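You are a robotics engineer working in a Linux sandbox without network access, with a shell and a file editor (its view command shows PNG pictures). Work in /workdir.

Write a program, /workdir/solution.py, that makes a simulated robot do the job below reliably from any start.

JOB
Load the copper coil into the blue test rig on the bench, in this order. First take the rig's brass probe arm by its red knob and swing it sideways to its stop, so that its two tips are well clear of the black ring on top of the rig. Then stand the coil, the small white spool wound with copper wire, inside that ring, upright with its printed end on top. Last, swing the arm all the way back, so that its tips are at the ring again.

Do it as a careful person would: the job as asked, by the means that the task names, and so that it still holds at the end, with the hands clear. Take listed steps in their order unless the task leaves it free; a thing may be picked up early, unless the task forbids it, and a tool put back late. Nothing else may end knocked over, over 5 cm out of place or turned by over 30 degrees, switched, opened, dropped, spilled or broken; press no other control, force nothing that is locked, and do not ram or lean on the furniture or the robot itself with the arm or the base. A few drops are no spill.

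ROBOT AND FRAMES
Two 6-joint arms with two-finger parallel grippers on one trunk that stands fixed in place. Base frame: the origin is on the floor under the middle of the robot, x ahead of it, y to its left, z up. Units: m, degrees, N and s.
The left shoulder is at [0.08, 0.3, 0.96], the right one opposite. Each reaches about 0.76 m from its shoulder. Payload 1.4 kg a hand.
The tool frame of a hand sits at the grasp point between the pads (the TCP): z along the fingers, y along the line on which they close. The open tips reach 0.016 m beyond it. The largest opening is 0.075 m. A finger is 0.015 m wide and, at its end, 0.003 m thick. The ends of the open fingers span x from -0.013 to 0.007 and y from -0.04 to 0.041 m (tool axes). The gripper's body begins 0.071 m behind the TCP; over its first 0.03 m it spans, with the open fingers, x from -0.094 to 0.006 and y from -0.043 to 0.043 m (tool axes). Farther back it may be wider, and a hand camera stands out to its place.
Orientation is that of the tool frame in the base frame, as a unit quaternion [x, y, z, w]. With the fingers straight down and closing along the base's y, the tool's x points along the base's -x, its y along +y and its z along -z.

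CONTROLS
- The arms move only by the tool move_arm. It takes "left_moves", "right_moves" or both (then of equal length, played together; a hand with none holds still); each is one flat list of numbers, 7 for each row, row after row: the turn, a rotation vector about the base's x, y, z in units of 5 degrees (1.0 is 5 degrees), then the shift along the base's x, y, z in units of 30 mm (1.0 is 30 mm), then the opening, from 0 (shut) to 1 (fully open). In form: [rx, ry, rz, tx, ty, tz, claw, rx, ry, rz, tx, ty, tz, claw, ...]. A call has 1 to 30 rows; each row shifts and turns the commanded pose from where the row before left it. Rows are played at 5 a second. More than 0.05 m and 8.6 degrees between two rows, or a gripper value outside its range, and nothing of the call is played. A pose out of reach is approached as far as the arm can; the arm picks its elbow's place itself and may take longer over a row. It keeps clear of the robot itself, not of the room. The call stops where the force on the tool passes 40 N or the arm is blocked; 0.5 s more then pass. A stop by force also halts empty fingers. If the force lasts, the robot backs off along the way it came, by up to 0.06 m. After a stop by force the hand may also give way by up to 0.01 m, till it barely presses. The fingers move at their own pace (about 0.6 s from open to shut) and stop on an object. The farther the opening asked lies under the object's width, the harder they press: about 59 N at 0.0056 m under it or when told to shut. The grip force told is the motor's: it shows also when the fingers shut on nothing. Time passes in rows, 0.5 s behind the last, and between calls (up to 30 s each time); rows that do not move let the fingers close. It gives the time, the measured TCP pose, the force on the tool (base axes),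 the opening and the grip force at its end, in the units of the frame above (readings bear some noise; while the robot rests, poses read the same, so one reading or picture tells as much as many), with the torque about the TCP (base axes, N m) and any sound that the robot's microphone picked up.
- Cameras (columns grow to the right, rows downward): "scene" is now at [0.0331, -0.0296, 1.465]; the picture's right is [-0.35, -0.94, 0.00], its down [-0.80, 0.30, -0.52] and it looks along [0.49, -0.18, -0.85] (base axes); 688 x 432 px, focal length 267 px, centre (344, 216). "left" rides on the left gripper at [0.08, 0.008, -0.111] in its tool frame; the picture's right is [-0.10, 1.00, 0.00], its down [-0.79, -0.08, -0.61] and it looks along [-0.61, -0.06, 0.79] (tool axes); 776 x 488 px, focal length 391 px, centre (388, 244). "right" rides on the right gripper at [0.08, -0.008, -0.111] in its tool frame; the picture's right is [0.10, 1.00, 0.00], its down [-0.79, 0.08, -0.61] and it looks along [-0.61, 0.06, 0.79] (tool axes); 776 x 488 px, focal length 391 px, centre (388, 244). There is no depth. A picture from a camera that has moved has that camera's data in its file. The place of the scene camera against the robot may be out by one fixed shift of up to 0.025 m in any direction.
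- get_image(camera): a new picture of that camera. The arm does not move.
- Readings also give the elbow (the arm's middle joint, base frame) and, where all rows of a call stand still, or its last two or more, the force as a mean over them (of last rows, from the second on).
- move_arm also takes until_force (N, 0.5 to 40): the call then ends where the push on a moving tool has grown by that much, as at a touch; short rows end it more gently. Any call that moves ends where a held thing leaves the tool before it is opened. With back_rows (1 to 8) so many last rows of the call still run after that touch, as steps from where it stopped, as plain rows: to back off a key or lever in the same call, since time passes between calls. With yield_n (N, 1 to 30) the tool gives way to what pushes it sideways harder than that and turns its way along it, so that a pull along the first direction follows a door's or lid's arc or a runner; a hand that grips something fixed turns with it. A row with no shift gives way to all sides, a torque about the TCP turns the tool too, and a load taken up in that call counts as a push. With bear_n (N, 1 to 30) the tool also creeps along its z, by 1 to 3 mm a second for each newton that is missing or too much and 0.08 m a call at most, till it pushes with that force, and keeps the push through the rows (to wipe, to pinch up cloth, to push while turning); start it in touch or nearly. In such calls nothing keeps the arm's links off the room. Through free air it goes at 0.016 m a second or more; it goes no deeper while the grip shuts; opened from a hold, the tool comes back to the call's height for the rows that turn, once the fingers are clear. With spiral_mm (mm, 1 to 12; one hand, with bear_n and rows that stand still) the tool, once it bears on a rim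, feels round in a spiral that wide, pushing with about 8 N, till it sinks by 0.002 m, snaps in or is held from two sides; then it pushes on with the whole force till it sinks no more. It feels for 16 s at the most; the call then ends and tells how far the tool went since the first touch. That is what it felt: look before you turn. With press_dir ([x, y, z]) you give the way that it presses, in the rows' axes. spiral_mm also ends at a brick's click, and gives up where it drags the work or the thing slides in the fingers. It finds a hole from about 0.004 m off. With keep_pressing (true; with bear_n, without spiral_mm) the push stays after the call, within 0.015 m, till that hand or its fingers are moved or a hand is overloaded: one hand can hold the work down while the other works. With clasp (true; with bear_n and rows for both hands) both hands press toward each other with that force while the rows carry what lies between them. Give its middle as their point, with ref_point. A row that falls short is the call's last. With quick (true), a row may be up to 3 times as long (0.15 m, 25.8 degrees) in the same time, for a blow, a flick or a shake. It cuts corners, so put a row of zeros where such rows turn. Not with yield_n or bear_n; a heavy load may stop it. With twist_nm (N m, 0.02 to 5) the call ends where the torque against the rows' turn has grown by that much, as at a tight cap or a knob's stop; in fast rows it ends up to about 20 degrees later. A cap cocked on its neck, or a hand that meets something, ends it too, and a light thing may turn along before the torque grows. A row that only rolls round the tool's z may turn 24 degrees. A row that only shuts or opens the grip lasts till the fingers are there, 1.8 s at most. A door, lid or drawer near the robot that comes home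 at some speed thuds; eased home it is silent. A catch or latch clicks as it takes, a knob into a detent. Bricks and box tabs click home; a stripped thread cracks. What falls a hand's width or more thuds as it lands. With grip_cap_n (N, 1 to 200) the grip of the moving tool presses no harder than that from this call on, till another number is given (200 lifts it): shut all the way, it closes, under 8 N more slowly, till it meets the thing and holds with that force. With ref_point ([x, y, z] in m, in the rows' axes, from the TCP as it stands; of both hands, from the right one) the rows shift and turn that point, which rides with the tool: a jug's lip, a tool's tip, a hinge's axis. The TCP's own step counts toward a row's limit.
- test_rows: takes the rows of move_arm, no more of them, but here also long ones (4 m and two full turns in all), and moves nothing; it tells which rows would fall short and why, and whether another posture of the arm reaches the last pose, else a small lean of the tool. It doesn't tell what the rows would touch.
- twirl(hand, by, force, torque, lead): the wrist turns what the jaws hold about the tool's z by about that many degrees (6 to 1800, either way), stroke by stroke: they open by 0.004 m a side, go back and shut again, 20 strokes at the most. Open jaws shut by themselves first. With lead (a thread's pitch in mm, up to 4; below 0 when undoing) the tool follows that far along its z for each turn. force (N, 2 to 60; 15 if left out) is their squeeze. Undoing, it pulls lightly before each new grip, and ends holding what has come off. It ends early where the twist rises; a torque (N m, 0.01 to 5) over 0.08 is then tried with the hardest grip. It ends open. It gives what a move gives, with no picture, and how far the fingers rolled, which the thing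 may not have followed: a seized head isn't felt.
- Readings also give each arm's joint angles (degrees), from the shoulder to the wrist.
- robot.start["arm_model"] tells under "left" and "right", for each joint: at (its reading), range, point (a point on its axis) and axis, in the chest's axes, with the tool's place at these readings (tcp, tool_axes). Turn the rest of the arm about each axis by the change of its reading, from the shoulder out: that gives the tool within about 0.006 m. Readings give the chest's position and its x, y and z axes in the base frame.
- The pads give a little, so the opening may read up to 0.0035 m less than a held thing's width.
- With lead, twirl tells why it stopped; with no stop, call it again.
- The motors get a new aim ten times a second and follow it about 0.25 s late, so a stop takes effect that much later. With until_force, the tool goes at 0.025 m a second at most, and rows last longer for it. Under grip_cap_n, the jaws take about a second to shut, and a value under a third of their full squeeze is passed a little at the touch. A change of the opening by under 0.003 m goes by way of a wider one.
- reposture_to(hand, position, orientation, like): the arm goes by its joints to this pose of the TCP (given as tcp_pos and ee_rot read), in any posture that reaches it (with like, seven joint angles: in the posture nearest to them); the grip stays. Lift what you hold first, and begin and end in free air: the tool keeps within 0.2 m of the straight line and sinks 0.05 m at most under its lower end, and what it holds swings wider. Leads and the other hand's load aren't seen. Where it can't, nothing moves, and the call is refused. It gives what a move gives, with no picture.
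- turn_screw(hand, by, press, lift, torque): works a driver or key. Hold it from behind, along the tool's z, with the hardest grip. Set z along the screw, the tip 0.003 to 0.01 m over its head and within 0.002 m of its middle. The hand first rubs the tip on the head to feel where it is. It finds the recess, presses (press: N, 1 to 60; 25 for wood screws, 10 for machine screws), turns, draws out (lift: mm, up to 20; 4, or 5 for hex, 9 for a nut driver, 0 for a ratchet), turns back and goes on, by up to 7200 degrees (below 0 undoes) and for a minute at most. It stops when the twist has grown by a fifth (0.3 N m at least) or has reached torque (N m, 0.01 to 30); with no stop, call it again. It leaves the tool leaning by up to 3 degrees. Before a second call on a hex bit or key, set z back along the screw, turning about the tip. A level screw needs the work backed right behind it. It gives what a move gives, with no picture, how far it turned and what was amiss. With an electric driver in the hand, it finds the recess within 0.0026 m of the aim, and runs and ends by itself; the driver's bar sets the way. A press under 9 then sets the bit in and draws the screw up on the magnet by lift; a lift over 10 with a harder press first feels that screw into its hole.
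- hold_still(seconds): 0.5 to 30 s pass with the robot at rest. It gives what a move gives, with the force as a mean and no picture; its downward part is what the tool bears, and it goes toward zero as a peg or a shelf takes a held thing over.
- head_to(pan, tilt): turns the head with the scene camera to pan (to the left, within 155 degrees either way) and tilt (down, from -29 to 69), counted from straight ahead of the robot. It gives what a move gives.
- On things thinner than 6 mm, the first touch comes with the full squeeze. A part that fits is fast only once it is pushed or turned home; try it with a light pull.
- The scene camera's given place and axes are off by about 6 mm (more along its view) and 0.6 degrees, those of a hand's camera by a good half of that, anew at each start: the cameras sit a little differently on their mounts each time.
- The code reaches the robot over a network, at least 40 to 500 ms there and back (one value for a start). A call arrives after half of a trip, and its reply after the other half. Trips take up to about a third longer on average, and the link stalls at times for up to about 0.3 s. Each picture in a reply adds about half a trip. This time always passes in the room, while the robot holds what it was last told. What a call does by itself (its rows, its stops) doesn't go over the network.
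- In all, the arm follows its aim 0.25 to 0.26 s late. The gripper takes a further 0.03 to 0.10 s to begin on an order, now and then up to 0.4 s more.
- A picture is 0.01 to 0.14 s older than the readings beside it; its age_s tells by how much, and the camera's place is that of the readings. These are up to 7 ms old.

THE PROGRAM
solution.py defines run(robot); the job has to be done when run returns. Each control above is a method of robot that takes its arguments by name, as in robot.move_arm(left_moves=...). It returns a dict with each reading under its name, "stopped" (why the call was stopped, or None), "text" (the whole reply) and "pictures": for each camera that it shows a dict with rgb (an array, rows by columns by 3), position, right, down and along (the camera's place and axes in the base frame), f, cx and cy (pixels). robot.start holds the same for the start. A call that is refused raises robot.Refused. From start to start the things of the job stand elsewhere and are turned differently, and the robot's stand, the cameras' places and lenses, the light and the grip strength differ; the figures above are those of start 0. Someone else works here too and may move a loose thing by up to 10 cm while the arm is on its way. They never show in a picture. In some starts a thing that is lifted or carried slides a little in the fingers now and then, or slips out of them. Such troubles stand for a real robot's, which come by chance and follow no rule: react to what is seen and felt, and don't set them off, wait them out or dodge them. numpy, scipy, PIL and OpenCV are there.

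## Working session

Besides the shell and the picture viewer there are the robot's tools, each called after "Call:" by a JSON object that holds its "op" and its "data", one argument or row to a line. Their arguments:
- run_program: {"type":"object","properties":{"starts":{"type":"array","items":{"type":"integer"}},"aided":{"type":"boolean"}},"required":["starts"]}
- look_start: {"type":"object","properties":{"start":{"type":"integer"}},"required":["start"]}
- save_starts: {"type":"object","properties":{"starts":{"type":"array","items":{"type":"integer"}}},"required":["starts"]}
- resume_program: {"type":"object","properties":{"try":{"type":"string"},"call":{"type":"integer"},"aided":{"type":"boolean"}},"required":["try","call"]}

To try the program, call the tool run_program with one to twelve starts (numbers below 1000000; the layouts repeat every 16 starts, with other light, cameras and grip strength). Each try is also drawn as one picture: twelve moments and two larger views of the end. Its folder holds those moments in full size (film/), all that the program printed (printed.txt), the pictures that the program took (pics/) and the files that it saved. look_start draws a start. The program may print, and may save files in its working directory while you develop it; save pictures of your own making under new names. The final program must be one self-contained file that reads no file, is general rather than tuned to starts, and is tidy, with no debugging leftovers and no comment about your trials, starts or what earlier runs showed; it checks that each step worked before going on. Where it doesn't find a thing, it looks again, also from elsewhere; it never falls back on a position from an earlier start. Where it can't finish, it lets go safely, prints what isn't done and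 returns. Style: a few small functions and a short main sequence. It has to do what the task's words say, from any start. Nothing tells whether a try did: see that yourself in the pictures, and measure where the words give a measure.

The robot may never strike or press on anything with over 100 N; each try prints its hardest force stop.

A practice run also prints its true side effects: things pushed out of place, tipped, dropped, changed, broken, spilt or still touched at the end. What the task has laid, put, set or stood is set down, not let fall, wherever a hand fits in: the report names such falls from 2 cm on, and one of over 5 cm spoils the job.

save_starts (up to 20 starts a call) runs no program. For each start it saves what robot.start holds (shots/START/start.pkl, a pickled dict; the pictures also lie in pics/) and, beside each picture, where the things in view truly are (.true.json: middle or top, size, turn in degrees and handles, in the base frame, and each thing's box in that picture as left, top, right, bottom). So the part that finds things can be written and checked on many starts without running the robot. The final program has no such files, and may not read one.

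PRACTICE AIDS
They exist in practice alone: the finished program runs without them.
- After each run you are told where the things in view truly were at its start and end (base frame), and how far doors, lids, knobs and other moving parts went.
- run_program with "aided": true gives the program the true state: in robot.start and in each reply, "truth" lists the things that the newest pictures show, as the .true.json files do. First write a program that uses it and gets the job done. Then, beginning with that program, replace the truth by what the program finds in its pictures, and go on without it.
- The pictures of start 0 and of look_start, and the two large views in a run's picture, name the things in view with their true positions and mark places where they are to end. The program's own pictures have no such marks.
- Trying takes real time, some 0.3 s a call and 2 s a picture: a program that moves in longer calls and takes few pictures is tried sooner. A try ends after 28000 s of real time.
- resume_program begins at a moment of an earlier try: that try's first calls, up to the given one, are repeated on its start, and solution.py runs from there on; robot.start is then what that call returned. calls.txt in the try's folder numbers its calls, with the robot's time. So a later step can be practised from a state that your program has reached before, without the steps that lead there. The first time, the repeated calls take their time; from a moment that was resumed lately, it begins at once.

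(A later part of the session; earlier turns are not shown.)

```bash
cd /workdir; cut -c1-200 runs/009_start5/dev.txt | head -150
```

```text
1 t=1.7 l n=5 p=[398, 303, 1024] yaw=-0 lean=14 F=[1, -1, -2] w=0.075 | [372, -39, 874] t0 y32.0 a60
2 t=3.6 l n=6 p=[329, 360, 1126] yaw=0 lean=50 F=[2, -2, 5] w=0.075 | [372, -39, 874] t0 y32.0 a60
   FIT fingers #0 at=[334, 357, 1126] d=[5, -3, 0] tilt=[0, 0] score=0.50 | [372, -39, 874] t0 y32.0 a60
4 t=5.7 r n=3 p=[236, -461, 1035] yaw=-0 lean=15 F=[3, -2, 3] w=0.075 | [372, -39, 874] t0 y32.0 a60
5 t=7.6 r n=6 p=[329, -360, 1119] yaw=1 lean=50 F=[1, -1, 3] w=0.075 | [372, -39, 874] t0 y32.0 a60
   FIT fingers #1 at=[327, -359, 1117] d=[-2, 1, -2] tilt=[0, 0] score=0.52 | [372, -39, 874] t0 y32.0 a60
   PEAK ring at=[550, -40, 940] score=0.69 second=0.18 | [372, -39, 874] t0 y32.0 a60
   PEAK knob at=[504, -242, 978] score=0.98 second=0.00 | [372, -39, 874] t0 y32.0 a60
   ARMYAW 59.5
   PEAK ring at=[550, -40, 940] score=0.69 second=0.18 | [372, -39, 874] t0 y32.0 a60
   PEAK knob at=[502, -242, 978] score=0.98 second=0.00 | [372, -39, 874] t0 y32.0 a60
   ARMYAW 59.5
11 t=14.7 r n=10 p=[480, -278, 1043] yaw=59 lean=45 F=[1, -1, 0] w=0.075 | [372, -39, 874] t0 y32.0 a60
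   FIT knob #2 at=[497, -234, 959] d=[-5, 8, -19] tilt=[0, 0] score=0.71 | [372, -39, 874] t0 y32.0 a60
13 t=16.4 r n=2 p=[495, -241, 1003] yaw=60 lean=46 F=[2, 0, 3] w=0.075 | [372, -39, 874] t0 y32.0 a60
14 t=17.3 r n=1 p=[491, -242, 995] yaw=60 lean=45 F=[-1, 0, 0] w=0.075 | [372, -39, 874] t0 y32.0 a60
   FIT knob #3 at=[501, -240, 960] d=[4, -6, 0] tilt=[0, 0] score=0.63 | [372, -39, 874] t0 y32.0 a60
16 t=19.4 r n=4 p=[499, -242, 962] yaw=60 lean=45 F=[1, 0, 1] w=0.075 | [372, -39, 874] t0 y32.0 a60
17 t=20.3 r n=1 p=[502, -241, 958] yaw=59 lean=45 F=[-1, -1, 2] w=0.075 | [372, -39, 874] t0 y32.0 a60
   FIT knob #4 at=[507, -238, 961] d=[6, 2, 1] tilt=[0, 0] score=0.63 | [372, -39, 874] t0 y32.0 a60
19 t=21.8 r n=1 p=[504, -238, 956] yaw=59 lean=45 F=[-2, 0, -1] w=0.075 | [372, -39, 874] t0 y32.0 a60
20 t=22.7 r n=1 p=[508, -239, 961] yaw=59 lean=45 F=[-6, 1, -2] w=0.075 | [372, -39, 874] t0 y32.0 a60
   FIT knob #5 at=[507, -239, 962] d=[0, -1, 1] tilt=[0, 0] score=0.61 | [372, -39, 874] t0 y32.0 a60
22 t=27.9 r n=2 p=[507, -238, 962] yaw=59 lean=45 F=[0, 0, 1] w=0.0221 | [372, -39, 874] t0 y32.0 a60
23 t=29.5 r n=2 p=[508, -238, 962] yaw=59 lean=45 F=[-2, 0, 0] w=0.0748 | [372, -39, 874] t0 y32.0 a60
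24 t=30.8 r n=3 p=[503, -248, 1019] yaw=59 lean=44 F=[0, 0, -2] w=0.0748 | [372, -39, 874] t0 y32.0 a60
25 t=33.5 r n=10 p=[330, -361, 1125] yaw=1 lean=51 F=[0, 2, -4] w=0.0748 | [372, -39, 874] t0 y32.0 a60
PRINT Trying again: the fingers missed the knob.
   PEAK ring at=[550, -40, 940] score=0.69 second=0.18 | [372, -39, 874] t0 y32.0 a60
   PEAK knob at=[502, -242, 978] score=0.98 second=0.00 | [372, -39, 874] t0 y32.0 a60
   ARMYAW 59.1
28 t=38.1 r n=10 p=[479, -278, 1048] yaw=58 lean=45 F=[-8, 2, -5] w=0.0748 | [372, -39, 874] t0 y32.0 a60
   FIT knob #6 at=[495, -233, 959] d=[-7, 9, -19] tilt=[0, 0] score=0.72 | [372, -39, 874] t0 y32.0 a60
30 t=40.1 r n=3 p=[493, -241, 1002] yaw=60 lean=45 F=[4, -1, 4] w=0.0748 | [372, -39, 874] t0 y32.0 a60
   FIT knob #7 at=[500, -239, 959] d=[5, -5, 0] tilt=[0, 0] score=0.65 | [372, -39, 874] t0 y32.0 a60
32 t=42.1 r n=4 p=[499, -238, 960] yaw=59 lean=45 F=[1, -1, 3] w=0.0748 | [372, -39, 874] t0 y32.0 a60
   FIT knob #8 at=[507, -238, 960] d=[7, 1, 1] tilt=[0, 0] score=0.65 | [372, -39, 874] t0 y32.0 a60
34 t=43.6 r n=1 p=[504, -238, 954] yaw=59 lean=45 F=[-5, 0, -2] w=0.0748 | [372, -39, 874] t0 y32.0 a60
35 t=44.5 r n=1 p=[507, -238, 959] yaw=59 lean=45 F=[-1, 1, -1] w=0.0748 | [372, -39, 874] t0 y32.0 a60
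   FIT knob #9 at=[507, -238, 962] d=[0, 0, 1] tilt=[0, 1] score=0.62 | [372, -39, 874] t0 y32.0 a60
37 t=49.7 r n=2 p=[507, -237, 959] yaw=59 lean=45 F=[-1, -1, 0] w=0.0221 | [372, -39, 874] t0 y32.0 a60
38 t=51.3 r n=2 p=[508, -238, 960] yaw=59 lean=45 F=[0, 0, 0] w=0.075 | [372, -39, 874] t0 y32.0 a60
39 t=52.6 r n=3 p=[501, -249, 1023] yaw=59 lean=44 F=[-2, 1, -3] w=0.075 | [372, -39, 874] t0 y32.0 a60
40 t=55.3 r n=10 p=[332, -359, 1124] yaw=1 lean=51 F=[-1, 0, -4] w=0.075 | [372, -39, 874] t0 y32.0 a60
PRINT Trying again: the fingers missed the knob.
   PEAK ring at=[550, -40, 940] score=0.70 second=0.18 | [372, -39, 874] t0 y32.0 a60
   PEAK knob at=[504, -242, 978] score=0.99 second=0.00 | [372, -39, 874] t0 y32.0 a60
   ARMYAW 59.2
43 t=59.8 r n=10 p=[480, -279, 1046] yaw=58 lean=45 F=[-6, 1, -2] w=0.075 | [372, -39, 874] t0 y32.0 a60
   FIT knob #10 at=[496, -233, 959] d=[-8, 9, -19] tilt=[0, 0] score=0.72 | [372, -39, 874] t0 y32.0 a60
45 t=61.6 r n=3 p=[493, -240, 1001] yaw=60 lean=46 F=[6, -3, 3] w=0.075 | [372, -39, 874] t0 y32.0 a60
   FIT knob #11 at=[500, -238, 959] d=[4, -5, 0] tilt=[0, 0] score=0.64 | [372, -39, 874] t0 y32.0 a60
47 t=63.7 r n=4 p=[500, -240, 962] yaw=60 lean=45 F=[-2, -1, 1] w=0.075 | [372, -39, 874] t0 y32.0 a60
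48 t=64.6 r n=1 p=[500, -238, 959] yaw=59 lean=45 F=[0, -1, 2] w=0.075 | [372, -39, 874] t0 y32.0 a60
   FIT knob #12 at=[507, -238, 960] d=[7, 1, 1] tilt=[0, 0] score=0.65 | [372, -39, 874] t0 y32.0 a60
50 t=66.2 r n=1 p=[504, -237, 955] yaw=59 lean=45 F=[-7, 1, -2] w=0.075 | [372, -39, 874] t0 y32.0 a60
51 t=67.1 r n=1 p=[507, -238, 959] yaw=59 lean=45 F=[-6, 1, -2] w=0.075 | [372, -39, 874] t0 y32.0 a60
   FIT knob #13 at=[506, -239, 962] d=[0, -1, 1] tilt=[0, 0] score=0.61 | [372, -39, 874] t0 y32.0 a60
53 t=72.4 r n=2 p=[507, -237, 960] yaw=59 lean=45 F=[-1, 0, 0] w=0.0221 | [372, -39, 874] t0 y32.0 a60
54 t=73.9 r n=2 p=[507, -238, 960] yaw=59 lean=45 F=[-5, 0, -1] w=0.0745 | [372, -39, 874] t0 y32.0 a60
55 t=75.2 r n=3 p=[501, -249, 1022] yaw=59 lean=44 F=[-2, 1, -3] w=0.0745 | [372, -39, 874] t0 y32.0 a60
56 t=78.0 r n=10 p=[332, -360, 1123] yaw=0 lean=51 F=[2, 0, 1] w=0.0745 | [372, -39, 874] t0 y32.0 a60
PRINT Trying again: the fingers missed the knob.
   PEAK ring at=[550, -40, 940] score=0.70 second=0.18 | [372, -39, 874] t0 y32.0 a60
   PEAK knob at=[504, -242, 978] score=0.99 second=0.00 | [372, -39, 874] t0 y32.0 a60
   ARMYAW 58.9
59 t=82.5 r n=10 p=[479, -279, 1047] yaw=58 lean=45 F=[-7, 2, -4] w=0.0745 | [372, -39, 874] t0 y32.0 a60
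   FIT knob #14 at=[496, -233, 959] d=[-8, 9, -19] tilt=[0, 0] score=0.72 | [372, -39, 874] t0 y32.0 a60
61 t=84.3 r n=3 p=[493, -240, 998] yaw=59 lean=46 F=[3, -2, 3] w=0.0745 | [372, -39, 874] t0 y32.0 a60
   FIT knob #15 at=[500, -239, 959] d=[5, -6, 0] tilt=[0, 0] score=0.63 | [372, -39, 874] t0 y32.0 a60
63 t=86.4 r n=4 p=[500, -239, 964] yaw=59 lean=45 F=[2, -2, 4] w=0.0745 | [372, -39, 874] t0 y32.0 a60
64 t=87.3 r n=1 p=[500, -238, 959] yaw=59 lean=45 F=[1, 0, 1] w=0.0745 | [372, -39, 874] t0 y32.0 a60
   FIT knob #16 at=[507, -237, 960] d=[6, 1, 1] tilt=[0, 0] score=0.64 | [372, -39, 874] t0 y32.0 a60
66 t=88.8 r n=1 p=[504, -238, 954] yaw=59 lean=45 F=[-8, 2, -2] w=0.0745 | [372, -39, 874] t0 y32.0 a60
67 t=89.7 r n=1 p=[508, -238, 962] yaw=59 lean=45 F=[-5, 1, -2] w=0.0745 | [372, -39, 874] t0 y32.0 a60
   FIT knob #17 at=[506, -237, 962] d=[0, 1, 1] tilt=[0, 0] score=0.62 | [372, -39, 874] t0 y32.0 a60
69 t=95.0 r n=2 p=[507, -237, 961] yaw=59 lean=45 F=[-3, -1, 0] w=0.0218 | [372, -39, 874] t0 y32.0 a60
70 t=99.8 r n=20 p=[466, -166, 958] yaw=-3 lean=46 F=[1, -5, 1] w=0.0199 | [372, -39, 874] t0 y32.0 a-0
71 t=101.3 r n=4 p=[466, -165, 958] yaw=-4 lean=46 F=[0, -8, 0] w=0.0202 | [372, -39, 874] t0 y32.0 a-0
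72 t=102.8 r n=2 p=[459, -142, 958] yaw=-1 lean=45 F=[-3, -1, -2] w=0.0745 | [372, -39, 874] t0 y32.0 a-0
73 t=104.2 r n=3 p=[447, -139, 1027] yaw=-0 lean=44 F=[-1, -2, -3] w=0.0745 | [372, -39, 874] t0 y32.0 a-0
74 t=106.7 r n=9 p=[332, -360, 1123] yaw=-1 lean=51 F=[-1, 3, -4] w=0.0745 | [372, -39, 874] t0 y32.0 a-0
   PEAK ring at=[554, -36, 940] score=0.77 second=0.18 | [372, -39, 874] t0 y32.0 a-0
   PEAK knob at=[452, -146, 978] score=0.99 second=0.00 | [372, -39, 874] t0 y32.0 a-0
   ARMYAW -0.0
   PEAK ring at=[554, -36, 940] score=0.76 second=0.18 | [372, -39, 874] t0 y32.0 a-0
   PEAK coil at=[370, -24, 888] score=0.97 second=0.19 | [372, -39, 874] t0 y32.0 a-0
79 t=113.6 r n=12 p=[340, -25, 1026] yaw=1 lean=30 F=[-4, -6, -5] w=0.0745 | [372, -39, 874] t0 y32.0 a-0
80 t=114.8 r n=2 p=[338, -22, 989] yaw=0 lean=25 F=[1, 2, 2] w=0.0745 | [372, -39, 874] t0 y32.0 a-0
   FIT coil #18 at=[376, -68, 865] d=[6, -44, -9] tilt=[-3, 3] score=0.54 | [372, -39, 874] t0 y32.0 a-0
PRINT INK 0.007295270006286656 20.1042769932505
PRINT COST [(-38, 2.1), (-30, 0.6), (-22, 0.1), (-14, 0.1), (-6, 0.0), (1, 0.0), (9, 0.0), (17, 0.0), (25, 0.1), (33, 0.6), (41, 1.1), (49, 0.9), (57, 0.4)]
82 t=117.5 r n=6 p=[372, -65, 925] yaw=11 lean=44 F=[3, 4, 1] w=0.0745 | [372, -39, 874] t0 y32.0 a-0
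83 t=118.5 r n=1 p=[373, -69, 931] yaw=11 lean=45 F=[2, 4, 0] w=0.0745 | [372, -39, 874] t0 y32.0 a-0
   FIT coil #19 at=[382, -56, 856] d=[6, 12, -9] tilt=[-2, 4] score=0.45 | [372, -39, 874] t0 y32.0 a-0
85 t=121.2 r n=2 p=[373, -70, 931] yaw=11 lean=45 F=[1, 3, 1] w=0.0676 | [372, -39, 874] t0 y32.0 a-0
86 t=122.8 r n=4 p=[353, -74, 1024] yaw=12 lean=45 F=[1, -1, -4] w=0.0676 | [372, -39, 874] t0 y32.0 a-0
87 t=125.7 r n=11 p=[332, -361, 1126] yaw=-0 lean=51 F=[-1, 1, -1] w=0.0745 | [372, -39, 874] t0 y32.0 a-0
PRINT Trying again: the coil has moved.
   PEAK ring at=[554, -36, 940] score=0.77 second=0.18 | [372, -39, 874] t0 y32.0 a-0
   PEAK coil at=[370, -24, 888] score=0.97 second=0.18 | [372, -39, 874] t0 y32.0 a-0
90 t=130.8 r n=12 p=[340, -26, 1025] yaw=-0 lean=30 F=[-4, -6, -4] w=0.0745 | [372, -39, 874] t0 y32.0 a-0
91 t=131.9 r n=2 p=[341, -21, 990] yaw=-0 lean=25 F=[-1, 1, 2] w=0.0745 | [372, -39, 874] t0 y32.0 a-0
   FIT coil #20 at=[376, -67, 866] d=[6, -43, -8] tilt=[-3, 3] score=0.50 | [372, -39, 874] t0 y32.0 a-0
PRINT INK 0.007891021670828826 21.02409109544334
PRINT COST [(-38, 2.1), (-30, 0.6), (-22, 0.1), (-14, 0.1), (-6, 0.0), (1, 0.0), (9, 0.0), (17, 0.0), (25, 0.1), (33, 0.6), (41, 1.1), (49, 0.9), (57, 0.4)]
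93 t=134.6 r n=6 p=[371, -67, 925] yaw=12 lean=44 F=[3, 3, 0] w=0.0745 | [372, -39, 874] t0 y32.0 a-0
94 t=135.6 r n=1 p=[372, -68, 931] yaw=12 lean=45 F=[0, 1, -1] w=0.0745 | [372, -39, 874] t0 y32.0 a-0
   FIT coil #21 at=[381, -56, 856] d=[6, 12, -10] tilt=[-2, 4] score=0.45 | [372, -39, 874] t0 y32.0 a-0
96 t=138.0 r n=2 p=[373, -68, 932] yaw=12 lean=46 F=[2, 3, 0] w=0.0676 | [372, -39, 874] t0 y32.0 a-0
97 t=139.5 r n=4 p=[355, -74, 1025] yaw=12 lean=45 F=[1, -2, -4] w=0.0676 | [372, -39, 874] t0 y32.0 a-0
98 t=142.4 r n=11 p=[332, -359, 1124] yaw=-0 lean=51 F=[-2, 3, -4] w=0.0745 | [372, -39, 874] t0 y32.0 a-0
PRINT Trying again: the coil has moved.
   PEAK ring at=[554, -36, 940] score=0.76 second=0.18 | [372, -39, 874] t0 y32.0 a-0
   PEAK coil at=[370, -24, 888] score=0.96 second=0.20 | [372, -39, 874] t0 y32.0 a-0
101 t=147.6 r n=12 p=[338, -26, 1026] yaw=0 lean=30 F=[-4, -7, -5] w=0.0745 | [372, -39, 874] t0 y32.0 a-0
102 t=148.7 r n=2 p=[338, -23, 987] yaw=-0 lean=25 F=[-4, -2, -1] w=0.0745 | [372, -39, 874] t0 y32.0 a-0
   FIT coil #22 at=[376, -67, 865] d=[6, -43, -9] tilt=[-3, 3] score=0.54 | [372, -39, 874] t0 y32.0 a-0
PRINT INK 0.007446933253623158 20.00431214331462
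PRINT COST [(-38, 2.1), (-30, 0.6), (-22, 0.1), (-14, 0.1), (-6, 0.0), (1, 0.0), (9, 0.0), (17, 0.0), (25, 0.1), (33, 0.4), (41, 1.3), (49, 1.1), (57, 0.4)]
104 t=151.5 r n=6 p=[375, -65, 927] yaw=11 lean=44 F=[2, 4, 0] w=0.0745 | [372, -39, 874] t0 y32.0 a-0
   FIT coil #23 at=[382, -55, 857] d=[5, 12, -8] tilt=[-2, 4] score=0.48 | [372, -39, 874] t0 y32.0 a-0
106 t=154.2 r n=2 p=[375, -65, 927] yaw=11 lean=44 F=[3, 2, -1] w=0.0683 | [372, -39, 874] t0 y32.0 a-0
107 t=155.8 r n=4 p=[355, -71, 1024] yaw=12 lean=44 F=[0, -1, -3] w=0.0683 | [372, -39, 874] t0 y32.0 a-0
108 t=158.8 r n=11 p=[330, -360, 1126] yaw=-1 lean=51 F=[1, 2, 1] w=0.075 | [372, -39, 874] t0 y32.0 a-0
PRINT Trying again: the coil has moved.
   PEAK ring at=[554, -36, 940] score=0.77 second=0.18 | [372, -39, 874] t0 y32.0 a-0
   PEAK coil at=[370, -24, 888] score=0.96 second=0.20 | [372, -39, 874] t0 y32.0 a-0
111 t=164.0 r n=12 p=[342, -27, 1024] yaw=0 lean=30 F=[-4, -7, -6] w=0.075 | [372, -39, 874] t0 y32.0 a-0
112 t=165.1 r n=2 p=[339, -21, 990] yaw=0 lean=25 F=[-1, 0, 3] w=0.075 | [372, -39, 874] t0 y32.0 a-0
   FIT coil #24 at=[376, -68, 866] d=[6, -44, -8] tilt=[-3, 3] score=0.50 | [372, -39, 874] t0 y32.0 a-0
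PRINT INK 0.00751201170775922 20.127875459612234
PRINT COST [(-38, 2.1), (-30, 0.6), (-22, 0.1), (-14, 0.1), (-6, 0.0), (1, 0.0), (9, 0.0), (17, 0.0), (25, 0.1), (33, 0.2), (41, 0.3), (49, 0.2), (57, 0.2)]
114 t=167.9 r n=6 p=[372, -67, 925] yaw=11 lean=44 F=[2, 3, 1] w=0.075 | [372, -39, 874] t0 y32.0 a-0
115 t=168.9 r n=1 p=[372, -68, 930] yaw=11 lean=45 F=[0, 0, -1] w=0.075 | [372, -39, 874] t0 y32.0 a-0
   FIT coil #25 at=[381, -55, 857] d=[6, 12, -9] tilt=[-2, 4] score=0.46 | [372, -39, 874] t0 y32.0 a-0
117 t=171.4 r n=2 p=[373, -68, 931] yaw=11 lean=45 F=[0, 0, 0] w=0.068 | [372, -39, 874] t0 y32.0 a-0
118 t=172.9 r n=4 p=[354, -75, 1027] yaw=12 lean=45 F=[2, 1, 0] w=0.068 | [372, -39, 874] t0 y32.0 a-0
119 t=175.8 r n=11 p=[329, -360, 1124] yaw=-1 lean=50 F=[-2, 3, -6] w=0.075 | [372, -39, 874] t0 y32.0 a-0
PRINT Trying again: the coil has moved.
   PEAK ring at=[554, -36, 940] score=0.77 second=0.18 | [372, -39, 874] t0 y32.0 a-0
   PEAK coil at=[370, -24, 888] score=0.96 second=0.20 | [372, -39, 874] t0 y32.0 a-0
122 t=180.9 r n=12 p=[340, -25, 1026] yaw=0 lean=30 F=[-3, -5, -4] w=0.075 | [372, -39, 874] t0 y32.0 a-0
123 t=182.1 r n=2 p=[341, -20, 988] yaw=0 lean=25 F=[1, 2, 2] w=0.075 | [372, -39, 874] t0 y32.0 a-0
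   FIT coil #26 at=[376, -67, 866] d=[6, -43, -8] tilt=[-3, 3] score=0.50 | [372, -39, 874] t0 y32.0 a-0
PRINT INK 0.007705619984796774 20.52283861696268
PRINT COST [(-38, 2.1), (-30, 0.6), (-22, 0.1), (-14, 0.1), (-6, 0.0), (1, 0.0), (9, 0.0), (17, 0.0), (25, 0.1), (33, 0.5), (41, 1.0), (49, 1.2), (57, 0.4)]
125 t=184.7 r n=6 p=[373, -66, 926] yaw=11 lean=44 F=[2, 4, 1] w=0.075 | [372, -39, 874] t0 y32.0 a-0
126 t=185.8 r n=1 p=[373, -69, 932] yaw=11 lean=45 F=[4, 5, 1] w=0.075 | [372, -39, 874] t0 y32.0 a-0
   FIT coil #27 at=[381, -56, 856] d=[5, 12, -9] tilt=[-2, 4] score=0.44 | [372, -39, 874] t0 y32.0 a-0
```

```bash
cd /workdir; python3 dev/ov.py pics/o1.png 9.5:0,1,2,3,4,5,6,7,8,9,10,11
```

```text
(no output)
```

View /workdir/pics/o1.png

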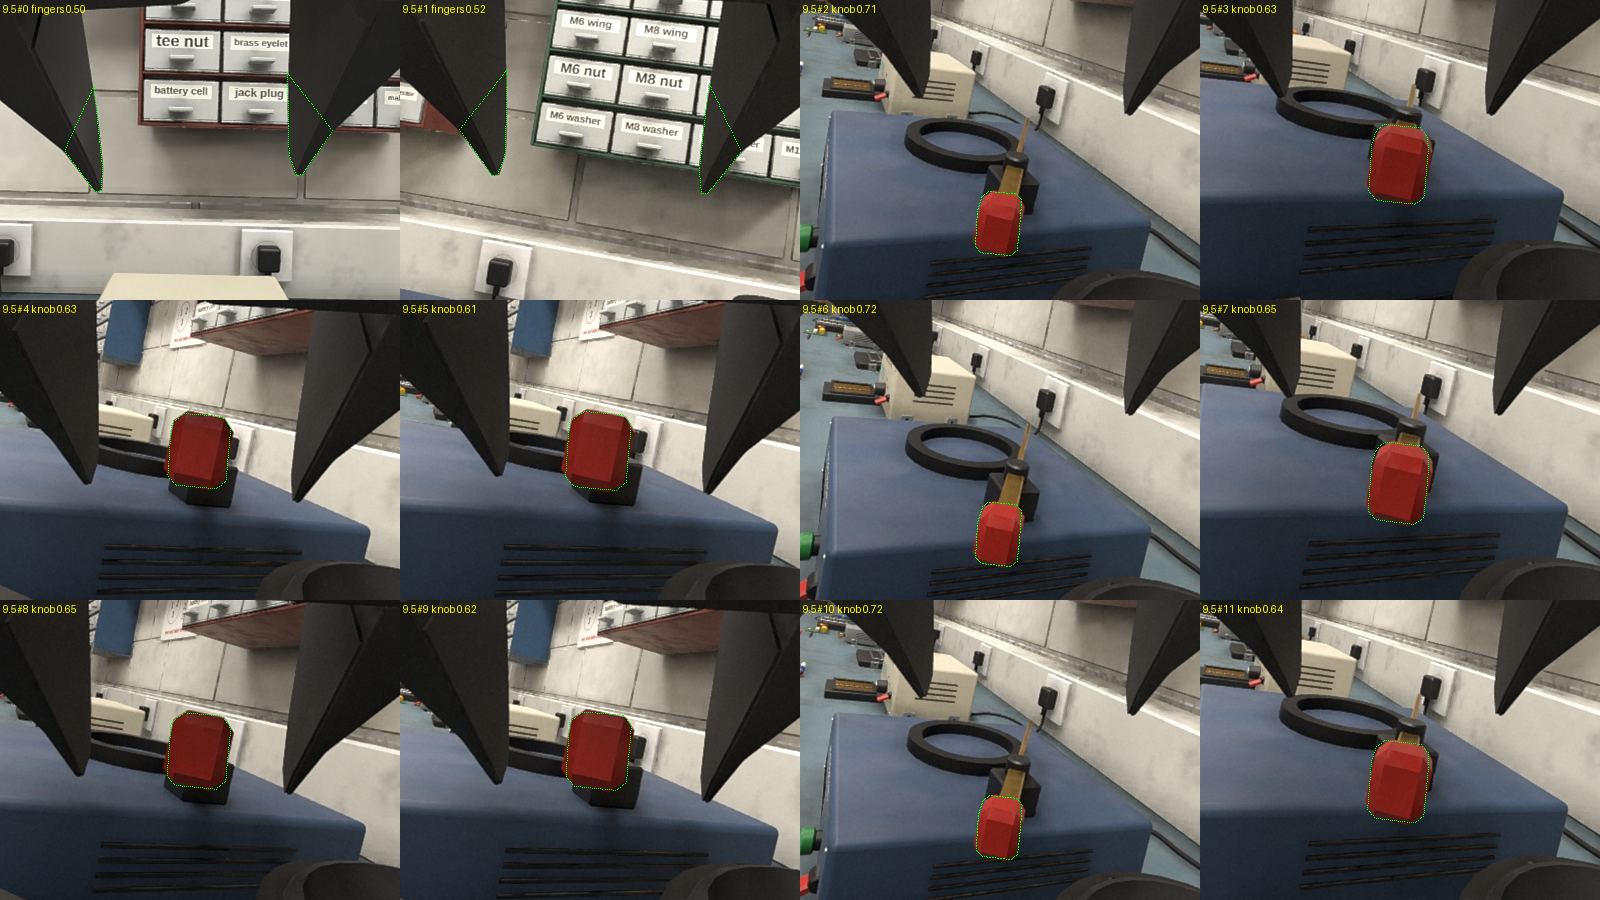

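```bash
cd /workdir; cut -c1-230 runs/009_start6/dev.txt | sed -n '38,175p' | grep -v PEAK.ring
```

```text
   FIT coil #7 at=[383, -13, 878] d=[1, 1, 0] tilt=[-2, -1] score=0.59 | [380, -14, 874] t0 y105.0 a-0
34 t=46.3 r n=2 p=[381, -11, 909] yaw=-24 lean=45 F=[0, 0, 1] w=0.075 | [380, -14, 874] t0 y105.0 a-0
35 t=47.5 r n=3 p=[380, -10, 884] yaw=-24 lean=45 F=[0, -1, 1] w=0.075 | [380, -14, 874] t0 y105.0 a-0
36 t=49.6 r n=2 p=[380, -11, 882] yaw=-24 lean=45 F=[-1, -3, 0] w=0.054 | [380, -15, 874] t0 y106.0 a-0
37 t=52.0 r n=6 p=[364, -13, 986] yaw=-24 lean=45 F=[1, 3, 2] w=0.015 | [395, -56, 874] t0 y179.0 a-0 stopped in row 6 (right hand): the held thing left the tool; the commanded pose is now the measured one
38 t=53.5 r n=2 p=[364, -14, 986] yaw=-24 lean=45 F=[1, 0, 0] w=0.0681 | [395, -56, 874] t0 y179.0 a-0
39 t=54.5 r n=2 p=[354, -11, 1032] yaw=-24 lean=45 F=[0, -2, 0] w=0.0681 | [395, -56, 874] t0 y179.0 a-0
40 t=57.7 r n=13 p=[330, -358, 1118] yaw=-0 lean=51 F=[-1, 3, -4] w=0.075 | [395, -56, 874] t0 y179.0 a-0
PRINT Trying again: the right hand was stopped: stopped in row 6 (right hand): the held thing left the tool; the commanded pose is now the measured one.
   PEAK coil at=[398, -52, 888] score=0.96 second=0.17 | [395, -56, 874] t0 y179.0 a-0
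43 t=62.2 r n=11 p=[368, -56, 1027] yaw=0 lean=30 F=[-4, -6, -3] w=0.075 | [395, -56, 874] t0 y179.0 a-0
44 t=63.2 r n=2 p=[368, -48, 987] yaw=0 lean=25 F=[1, 2, 3] w=0.075 | [395, -56, 874] t0 y179.0 a-0
   FIT coil #8 at=[402, -57, 876] d=[4, -5, 2] tilt=[-1, -1] score=0.55 | [395, -56, 874] t0 y179.0 a-0
PRINT INK 0.01391270771638807 175.46008349119666
PRINT COST [(-39, 5.3), (-31, 5.0), (-23, 3.7), (-15, 1.2), (-7, 0.8), (0, 0.6), (8, 0.9), (16, 2.4), (24, 4.7), (32, 5.8), (40, 6.1), (48, 5.3), (56, 7.6)]
46 t=65.5 r n=5 p=[399, -57, 935] yaw=-0 lean=44 F=[6, 4, 0] w=0.075 | [395, -56, 874] t0 y179.0 a-0
47 t=66.4 r n=1 p=[399, -58, 940] yaw=0 lean=45 F=[4, 4, 0] w=0.075 | [395, -56, 874] t0 y179.0 a-0
   FIT coil #9 at=[399, -55, 878] d=[-3, 2, 2] tilt=[-2, -1] score=0.54 | [395, -56, 874] t0 y179.0 a-0
49 t=67.7 r n=1 p=[399, -53, 931] yaw=1 lean=46 F=[1, 0, 3] w=0.075 | [395, -56, 874] t0 y179.0 a-0
50 t=68.5 r n=1 p=[396, -56, 921] yaw=1 lean=45 F=[0, -1, 3] w=0.075 | [395, -56, 874] t0 y179.0 a-0
   FIT coil #10 at=[399, -54, 878] d=[0, 1, 0] tilt=[-2, -1] score=0.61 | [395, -56, 874] t0 y179.0 a-0
52 t=70.2 r n=2 p=[396, -55, 908] yaw=0 lean=45 F=[-1, -1, 2] w=0.075 | [395, -56, 874] t0 y179.0 a-0
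53 t=71.4 r n=3 p=[396, -54, 882] yaw=0 lean=45 F=[2, 2, 3] w=0.075 | [395, -56, 874] t0 y179.0 a-0
54 t=73.0 r n=2 p=[396, -54, 881] yaw=0 lean=45 F=[0, 0, 2] w=0.0552 | [395, -57, 874] t0 y179.0 a-0
55 t=75.1 r n=6 p=[382, -56, 987] yaw=1 lean=44 F=[-1, -1, -2] w=0.015 | [382, -64, 874] t0 y177.0 a-0 stopped in row 6 (right hand): the held thing left the tool; the commanded pose is now the measured one
56 t=76.5 r n=2 p=[381, -55, 987] yaw=1 lean=44 F=[0, -1, 1] w=0.0678 | [382, -64, 874] t0 y177.0 a-0
57 t=77.6 r n=2 p=[373, -57, 1023] yaw=1 lean=44 F=[0, -1, -3] w=0.0678 | [382, -64, 874] t0 y177.0 a-0
58 t=80.4 r n=11 p=[329, -360, 1126] yaw=-0 lean=51 F=[2, 1, 0] w=0.075 | [382, -64, 874] t0 y177.0 a-0
PRINT Trying again: the right hand was stopped: stopped in row 6 (right hand): the held thing left the tool; the commanded pose is now the measured one.
   PEAK coil at=[384, -60, 888] score=0.96 second=0.17 | [382, -64, 874] t0 y177.0 a-0
61 t=84.8 r n=11 p=[356, -59, 1025] yaw=0 lean=30 F=[-4, -7, -5] w=0.075 | [382, -64, 874] t0 y177.0 a-0
62 t=85.8 r n=2 p=[352, -57, 989] yaw=0 lean=26 F=[3, 3, 3] w=0.075 | [382, -64, 874] t0 y177.0 a-0
   FIT coil #11 at=[390, -66, 876] d=[6, -6, 2] tilt=[-1, -1] score=0.54 | [382, -64, 874] t0 y177.0 a-0
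PRINT INK 0.01332856174408107 175.2030633470642
PRINT COST [(-39, 2.8), (-31, 1.9), (-23, 0.7), (-15, 0.3), (-7, 0.0), (0, 0.1), (8, 0.8), (16, 1.0), (24, 1.1), (32, 2.0), (40, 3.1), (48, 4.0), (56, 3.9)]
64 t=88.2 r n=5 p=[388, -67, 934] yaw=-4 lean=44 F=[3, 4, 1] w=0.075 | [382, -64, 874] t0 y177.0 a-0
65 t=89.0 r n=1 p=[387, -66, 941] yaw=-4 lean=45 F=[2, 0, -1] w=0.075 | [382, -64, 874] t0 y177.0 a-0
   FIT coil #12 at=[386, -64, 878] d=[-3, 2, 2] tilt=[-2, -1] score=0.51 | [382, -64, 874] t0 y177.0 a-0
67 t=90.6 r n=2 p=[385, -64, 929] yaw=-4 lean=46 F=[2, 1, 2] w=0.075 | [382, -64, 874] t0 y177.0 a-0
68 t=91.4 r n=1 p=[384, -64, 921] yaw=-3 lean=45 F=[-1, -1, 2] w=0.075 | [382, -64, 874] t0 y177.0 a-0
   FIT coil #13 at=[386, -63, 877] d=[0, 1, 0] tilt=[-2, -1] score=0.60 | [382, -64, 874] t0 y177.0 a-0
70 t=93.1 r n=2 p=[384, -64, 907] yaw=-4 lean=45 F=[-3, -4, 0] w=0.075 | [382, -64, 874] t0 y177.0 a-0
71 t=94.1 r n=2 p=[383, -60, 882] yaw=-4 lean=45 F=[1, -1, 3] w=0.075 | [382, -64, 874] t0 y177.0 a-0
72 t=94.9 r n=1 p=[383, -61, 882] yaw=-4 lean=45 F=[0, 1, 2] w=0.075 | [382, -64, 874] t0 y177.0 a-0
73 t=96.7 r n=2 p=[383, -61, 881] yaw=-4 lean=45 F=[1, 1, 1] w=0.0555 | [382, -64, 874] t0 y177.0 a-0
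74 t=99.5 r n=6 p=[370, -65, 991] yaw=-4 lean=44 F=[1, 3, 2] w=0.0195 | [368, -70, 874] t0 y-161.0 a-0 stopped in row 6 (right hand): the held thing left the tool; the commanded pose is now the measured one
75 t=100.9 r n=2 p=[369, -64, 991] yaw=-4 lean=44 F=[0, 1, 0] w=0.0678 | [368, -70, 874] t0 y-161.0 a-0
76 t=101.9 r n=2 p=[360, -63, 1021] yaw=-4 lean=44 F=[1, -1, -2] w=0.0678 | [368, -70, 874] t0 y-161.0 a-0
77 t=104.7 r n=11 p=[333, -360, 1127] yaw=-0 lean=51 F=[-1, 2, -5] w=0.075 | [368, -70, 874] t0 y-161.0 a-0
PRINT Trying again: the right hand was stopped: stopped in row 6 (right hand): the held thing left the tool; the commanded pose is now the measured one.
   PEAK coil at=[372, -66, 888] score=0.98 second=0.18 | [368, -70, 874] t0 y-161.0 a-0
80 t=109.2 r n=11 p=[337, -68, 1025] yaw=1 lean=30 F=[0, -3, -1] w=0.075 | [368, -70, 874] t0 y-161.0 a-0
81 t=110.2 r n=2 p=[341, -64, 988] yaw=-0 lean=25 F=[-1, 2, 1] w=0.075 | [368, -70, 874] t0 y-161.0 a-0
   FIT coil #14 at=[376, -72, 876] d=[4, -6, 2] tilt=[-1, -1] score=0.52 | [368, -70, 874] t0 y-161.0 a-0
PRINT INK 0.01504054237019361 196.51232585942535
PRINT COST [(-39, 2.1), (-31, 1.4), (-23, 0.6), (-15, 0.3), (-7, 0.0), (0, 0.2), (8, 1.2), (16, 2.1), (24, 1.8), (32, 1.4), (40, 1.8), (48, 1.9), (56, 1.7)]
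83 t=112.7 r n=6 p=[377, -71, 935] yaw=-4 lean=44 F=[4, 2, 1] w=0.075 | [368, -70, 874] t0 y-161.0 a-0
84 t=113.5 r n=1 p=[374, -70, 942] yaw=-3 lean=45 F=[3, 4, -1] w=0.075 | [368, -70, 874] t0 y-161.0 a-0
   FIT coil #15 at=[372, -70, 878] d=[-4, 2, 2] tilt=[-2, -1] score=0.47 | [368, -70, 874] t0 y-161.0 a-0
86 t=115.1 r n=2 p=[369, -70, 928] yaw=-3 lean=46 F=[1, 0, 2] w=0.075 | [368, -70, 874] t0 y-161.0 a-0
87 t=115.9 r n=1 p=[368, -71, 920] yaw=-3 lean=45 F=[0, 1, 3] w=0.075 | [368, -70, 874] t0 y-161.0 a-0
   FIT coil #16 at=[373, -69, 877] d=[1, 1, 0] tilt=[-2, -1] score=0.57 | [368, -70, 874] t0 y-161.0 a-0
89 t=117.4 r n=2 p=[369, -70, 907] yaw=-3 lean=45 F=[0, 0, 3] w=0.075 | [368, -70, 874] t0 y-161.0 a-0
90 t=118.4 r n=2 p=[371, -69, 883] yaw=-3 lean=45 F=[0, 0, 3] w=0.075 | [368, -70, 874] t0 y-161.0 a-0
91 t=120.0 r n=2 p=[372, -68, 882] yaw=-3 lean=45 F=[0, 0, 1] w=0.0549 | [368, -70, 874] t0 y-161.0 a-0
92 t=121.8 r n=6 p=[353, -74, 983] yaw=-3 lean=43 F=[0, -1, -5] w=0.0549 | [349, -76, 974] t3 y-161.0 a-0
93 t=122.6 r n=1 p=[356, -68, 994] yaw=-4 lean=45 F=[2, 3, -2] w=0.0549 | [353, -70, 985] t1 y-162.0 a-0
94 t=124.2 r n=5 p=[387, -44, 998] yaw=14 lean=45 F=[-5, -5, -6] w=0.0549 | [382, -45, 990] t1 y-143.0 a-0
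95 t=126.0 r n=6 p=[492, -60, 993] yaw=15 lean=45 F=[-6, -3, -4] w=0.0549 | [487, -60, 985] t1 y-143.0 a-0
   FIT held coil #17 at=[492, -60, 990] d=[-3, -1, 3] tilt=[0, -3] score=0.57 | [487, -60, 985] t1 y-143.0 a-0
   FIT ring #18 at=[556, -51, 940] d=[6, -5, 5] tilt=[-2, 0] score=0.56 | [487, -60, 985] t1 y-143.0 a-0
97 t=129.0 r n=7 p=[558, -49, 987] yaw=15 lean=45 F=[-8, -4, -5] w=0.0549 | [553, -49, 978] t0 y-143.0 a-0
98 t=129.8 r n=1 p=[557, -50, 986] yaw=15 lean=45 F=[0, 1, 0] w=0.0549 | [553, -50, 977] t0 y-143.0 a-0
   FIT held coil #19 at=[558, -50, 983] d=[-3, -1, 3] tilt=[-1, -3] score=0.64 | [553, -50, 977] t0 y-143.0 a-0
   FIT ring #20 at=[556, -51, 940] d=[0, 0, 0] tilt=[-2, -1] score=0.51 | [553, -50, 977] t0 y-143.0 a-0
100 t=131.5 r n=2 p=[555, -50, 971] yaw=15 lean=44 F=[3, 3, 1] w=0.0549 | [550, -52, 962] t1 y-143.0 a-0
101 t=132.3 r n=1 p=[554, -49, 970] yaw=15 lean=44 F=[2, 2, -2] w=0.0549 | [550, -50, 961] t1 y-143.0 a-0
102 t=133.1 r n=1 p=[556, -49, 971] yaw=15 lean=45 F=[2, 2, -2] w=0.0549 | [551, -50, 961] t1 y-143.0 a-0
103 t=133.9 r n=1 p=[556, -49, 972] yaw=15 lean=45 F=[2, 2, -3] w=0.0549 | [551, -50, 963] t1 y-143.0 a-0
   FIT held coil #21 at=[557, -49, 969] d=[-2, -1, 2] tilt=[0, -3] score=0.62 | [551, -50, 963] t1 y-143.0 a-0
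   FIT ring #22 at=[555, -50, 940] d=[-1, 1, 1] tilt=[-2, -1] score=0.48 | [551, -50, 963] t1 y-143.0 a-0
105 t=135.7 r n=2 p=[552, -51, 963] yaw=15 lean=45 F=[8, 5, 0] w=0.0549 | [548, -52, 954] t1 y-143.0 a-0
106 t=136.5 r n=1 p=[553, -51, 960] yaw=15 lean=45 F=[4, 2, 0] w=0.0549 | [548, -52, 950] t0 y-143.0 a-0
107 t=137.5 r n=2 p=[555, -50, 959] yaw=15 lean=46 F=[5, 4, 0] w=0.0549 | [550, -51, 949] t1 y-143.0 a-0
108 t=138.7 r n=2 p=[557, -49, 961] yaw=15 lean=47 F=[6, 4, 0] w=0.0678 | [550, -51, 949] t0 y-143.0 a-0
109 t=139.9 r n=3 p=[544, -54, 1030] yaw=15 lean=47 F=[-5, -4, -5] w=0.0678 | [550, -51, 949] t0 y-143.0 a-0
110 t=143.2 r n=13 p=[334, -356, 1125] yaw=-0 lean=51 F=[0, 0, -5] w=0.0747 | [550, -51, 949] t0 y-143.0 a-0
   PEAK coil at=[552, -46, 963] score=0.98 second=0.20 | [550, -51, 949] t0 y-143.0 a-0
   PEAK knob at=[450, -152, 978] score=0.98 second=0.00 | [550, -51, 949] t0 y-143.0 a-0
   ARMYAW 0.0
115 t=148.5 r n=8 p=[403, -158, 1043] yaw=0 lean=45 F=[-3, -3, -2] w=0.0747 | [550, -51, 949] t0 y-143.0 a-0
   FIT knob #23 at=[459, -161, 977] d=[9, -9, -1] tilt=[0, 0] score=0.84 | [550, -51, 949] t0 y-143.0 a-0
117 t=149.8 r n=2 p=[449, -158, 1019] yaw=-0 lean=46 F=[-6, -3, -4] w=0.0747 | [550, -51, 949] t0 y-143.0 a-0
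   FIT knob #24 at=[458, -163, 976] d=[0, -1, -1] tilt=[0, 0] score=0.79 | [550, -51, 949] t0 y-143.0 a-0
119 t=151.6 r n=4 p=[462, -162, 982] yaw=-0 lean=46 F=[-1, 0, 4] w=0.0747 | [550, -51, 949] t0 y-143.0 a-0
120 t=152.5 r n=1 p=[459, -162, 975] yaw=0 lean=45 F=[2, 1, 2] w=0.0747 | [550, -51, 949] t0 y-143.0 a-0
   FIT knob #25 at=[457, -159, 976] d=[-1, 3, -1] tilt=[0, 0] score=0.78 | [550, -51, 949] t0 y-143.0 a-0
122 t=157.7 r n=2 p=[458, -162, 973] yaw=0 lean=45 F=[1, 2, 0] w=0.0201 | [550, -51, 949] t0 y-143.0 a1
123 t=162.3 r n=20 p=[506, -242, 970] yaw=61 lean=45 F=[-6, 5, 0] w=0.0201 | [550, -51, 949] t0 y-143.0 a60
124 t=164.2 r n=4 p=[506, -242, 969] yaw=62 lean=44 F=[-7, 3, 1] w=0.0207 | [550, -51, 949] t0 y-143.0 a60
125 t=165.6 r n=2 p=[513, -254, 972] yaw=61 lean=44 F=[-6, 2, -1] w=0.075 | [550, -51, 949] t0 y-143.0 a60
126 t=166.6 r n=2 p=[511, -262, 1033] yaw=60 lean=45 F=[-7, 2, -4] w=0.075 | [550, -51, 949] t0 y-143.0 a60
127 t=169.4 r n=11 p=[333, -363, 1118] yaw=1 lean=50 F=[2, -1, 3] w=0.075 | [550, -51, 949] t0 y-143.0 a60
   PEAK knob at=[512, -250, 978] score=0.97 second=0.00 | [550, -51, 949] t0 y-143.0 a60
   ARMYAW 59.8
```

```bash
cd /workdir; ls runs/009_start6 runs/009_start6/film; cat runs/009_start6/printed.txt; sed -n '30,62p' runs/009_start6/calls.txt | cut -c1-200; ls runs/ | head; ls
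```

```text
runs/009_start6:
calls.txt
dev.txt
film
film.png
fits.pkl
pics
printed.txt
solution.py

runs/009_start6/film:
00_0s.png
01_10s.png
02_27s.png
03_35s.png
04_58s.png
05_71s.png
06_88s.png
07_106s.png
08_120s.png
09_144s.png
10_158s.png
11_171s.png
Trying again: the right hand was stopped: stopped in row 6 (right hand): the held thing left the tool; the commanded pose is now the measured one.
Trying again: the right hand was stopped: stopped in row 6 (right hand): the held thing left the tool; the commanded pose is now the measured one.
Trying again: the right hand was stopped: stopped in row 6 (right hand): the held thing left the tool; the commanded pose is now the measured one.
30 43.0 s move_arm
31 43.1 s get_image
32 44.6 s move_arm
33 44.7 s get_image
34 46.3 s move_arm
35 47.5 s move_arm
36 49.6 s move_arm
37 52.0 s move_arm
38 53.5 s move_arm
39 54.5 s move_arm
40 57.7 s move_arm
41 58.8 s head_to
42 59.0 s get_image
43 62.2 s move_arm
44 63.2 s move_arm
45 63.4 s get_image
46 65.5 s move_arm
47 66.4 s move_arm
48 66.5 s get_image
49 67.7 s move_arm
50 68.5 s move_arm
51 68.7 s get_image
52 70.2 s move_arm
53 71.4 s move_arm
54 73.0 s move_arm
55 75.1 s move_arm
56 76.5 s move_arm
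57 77.6 s move_arm
58 80.4 s move_arm
59 81.5 s head_to
60 81.6 s get_image
61 84.8 s move_arm
62 85.8 s move_arm
002_start0
003_start0
004_start0
005_start0
006_start0
007_start0
008_start0
008_start1
008_start4
008_start9
dev
pics
runs
shots
solution.py
start0
```

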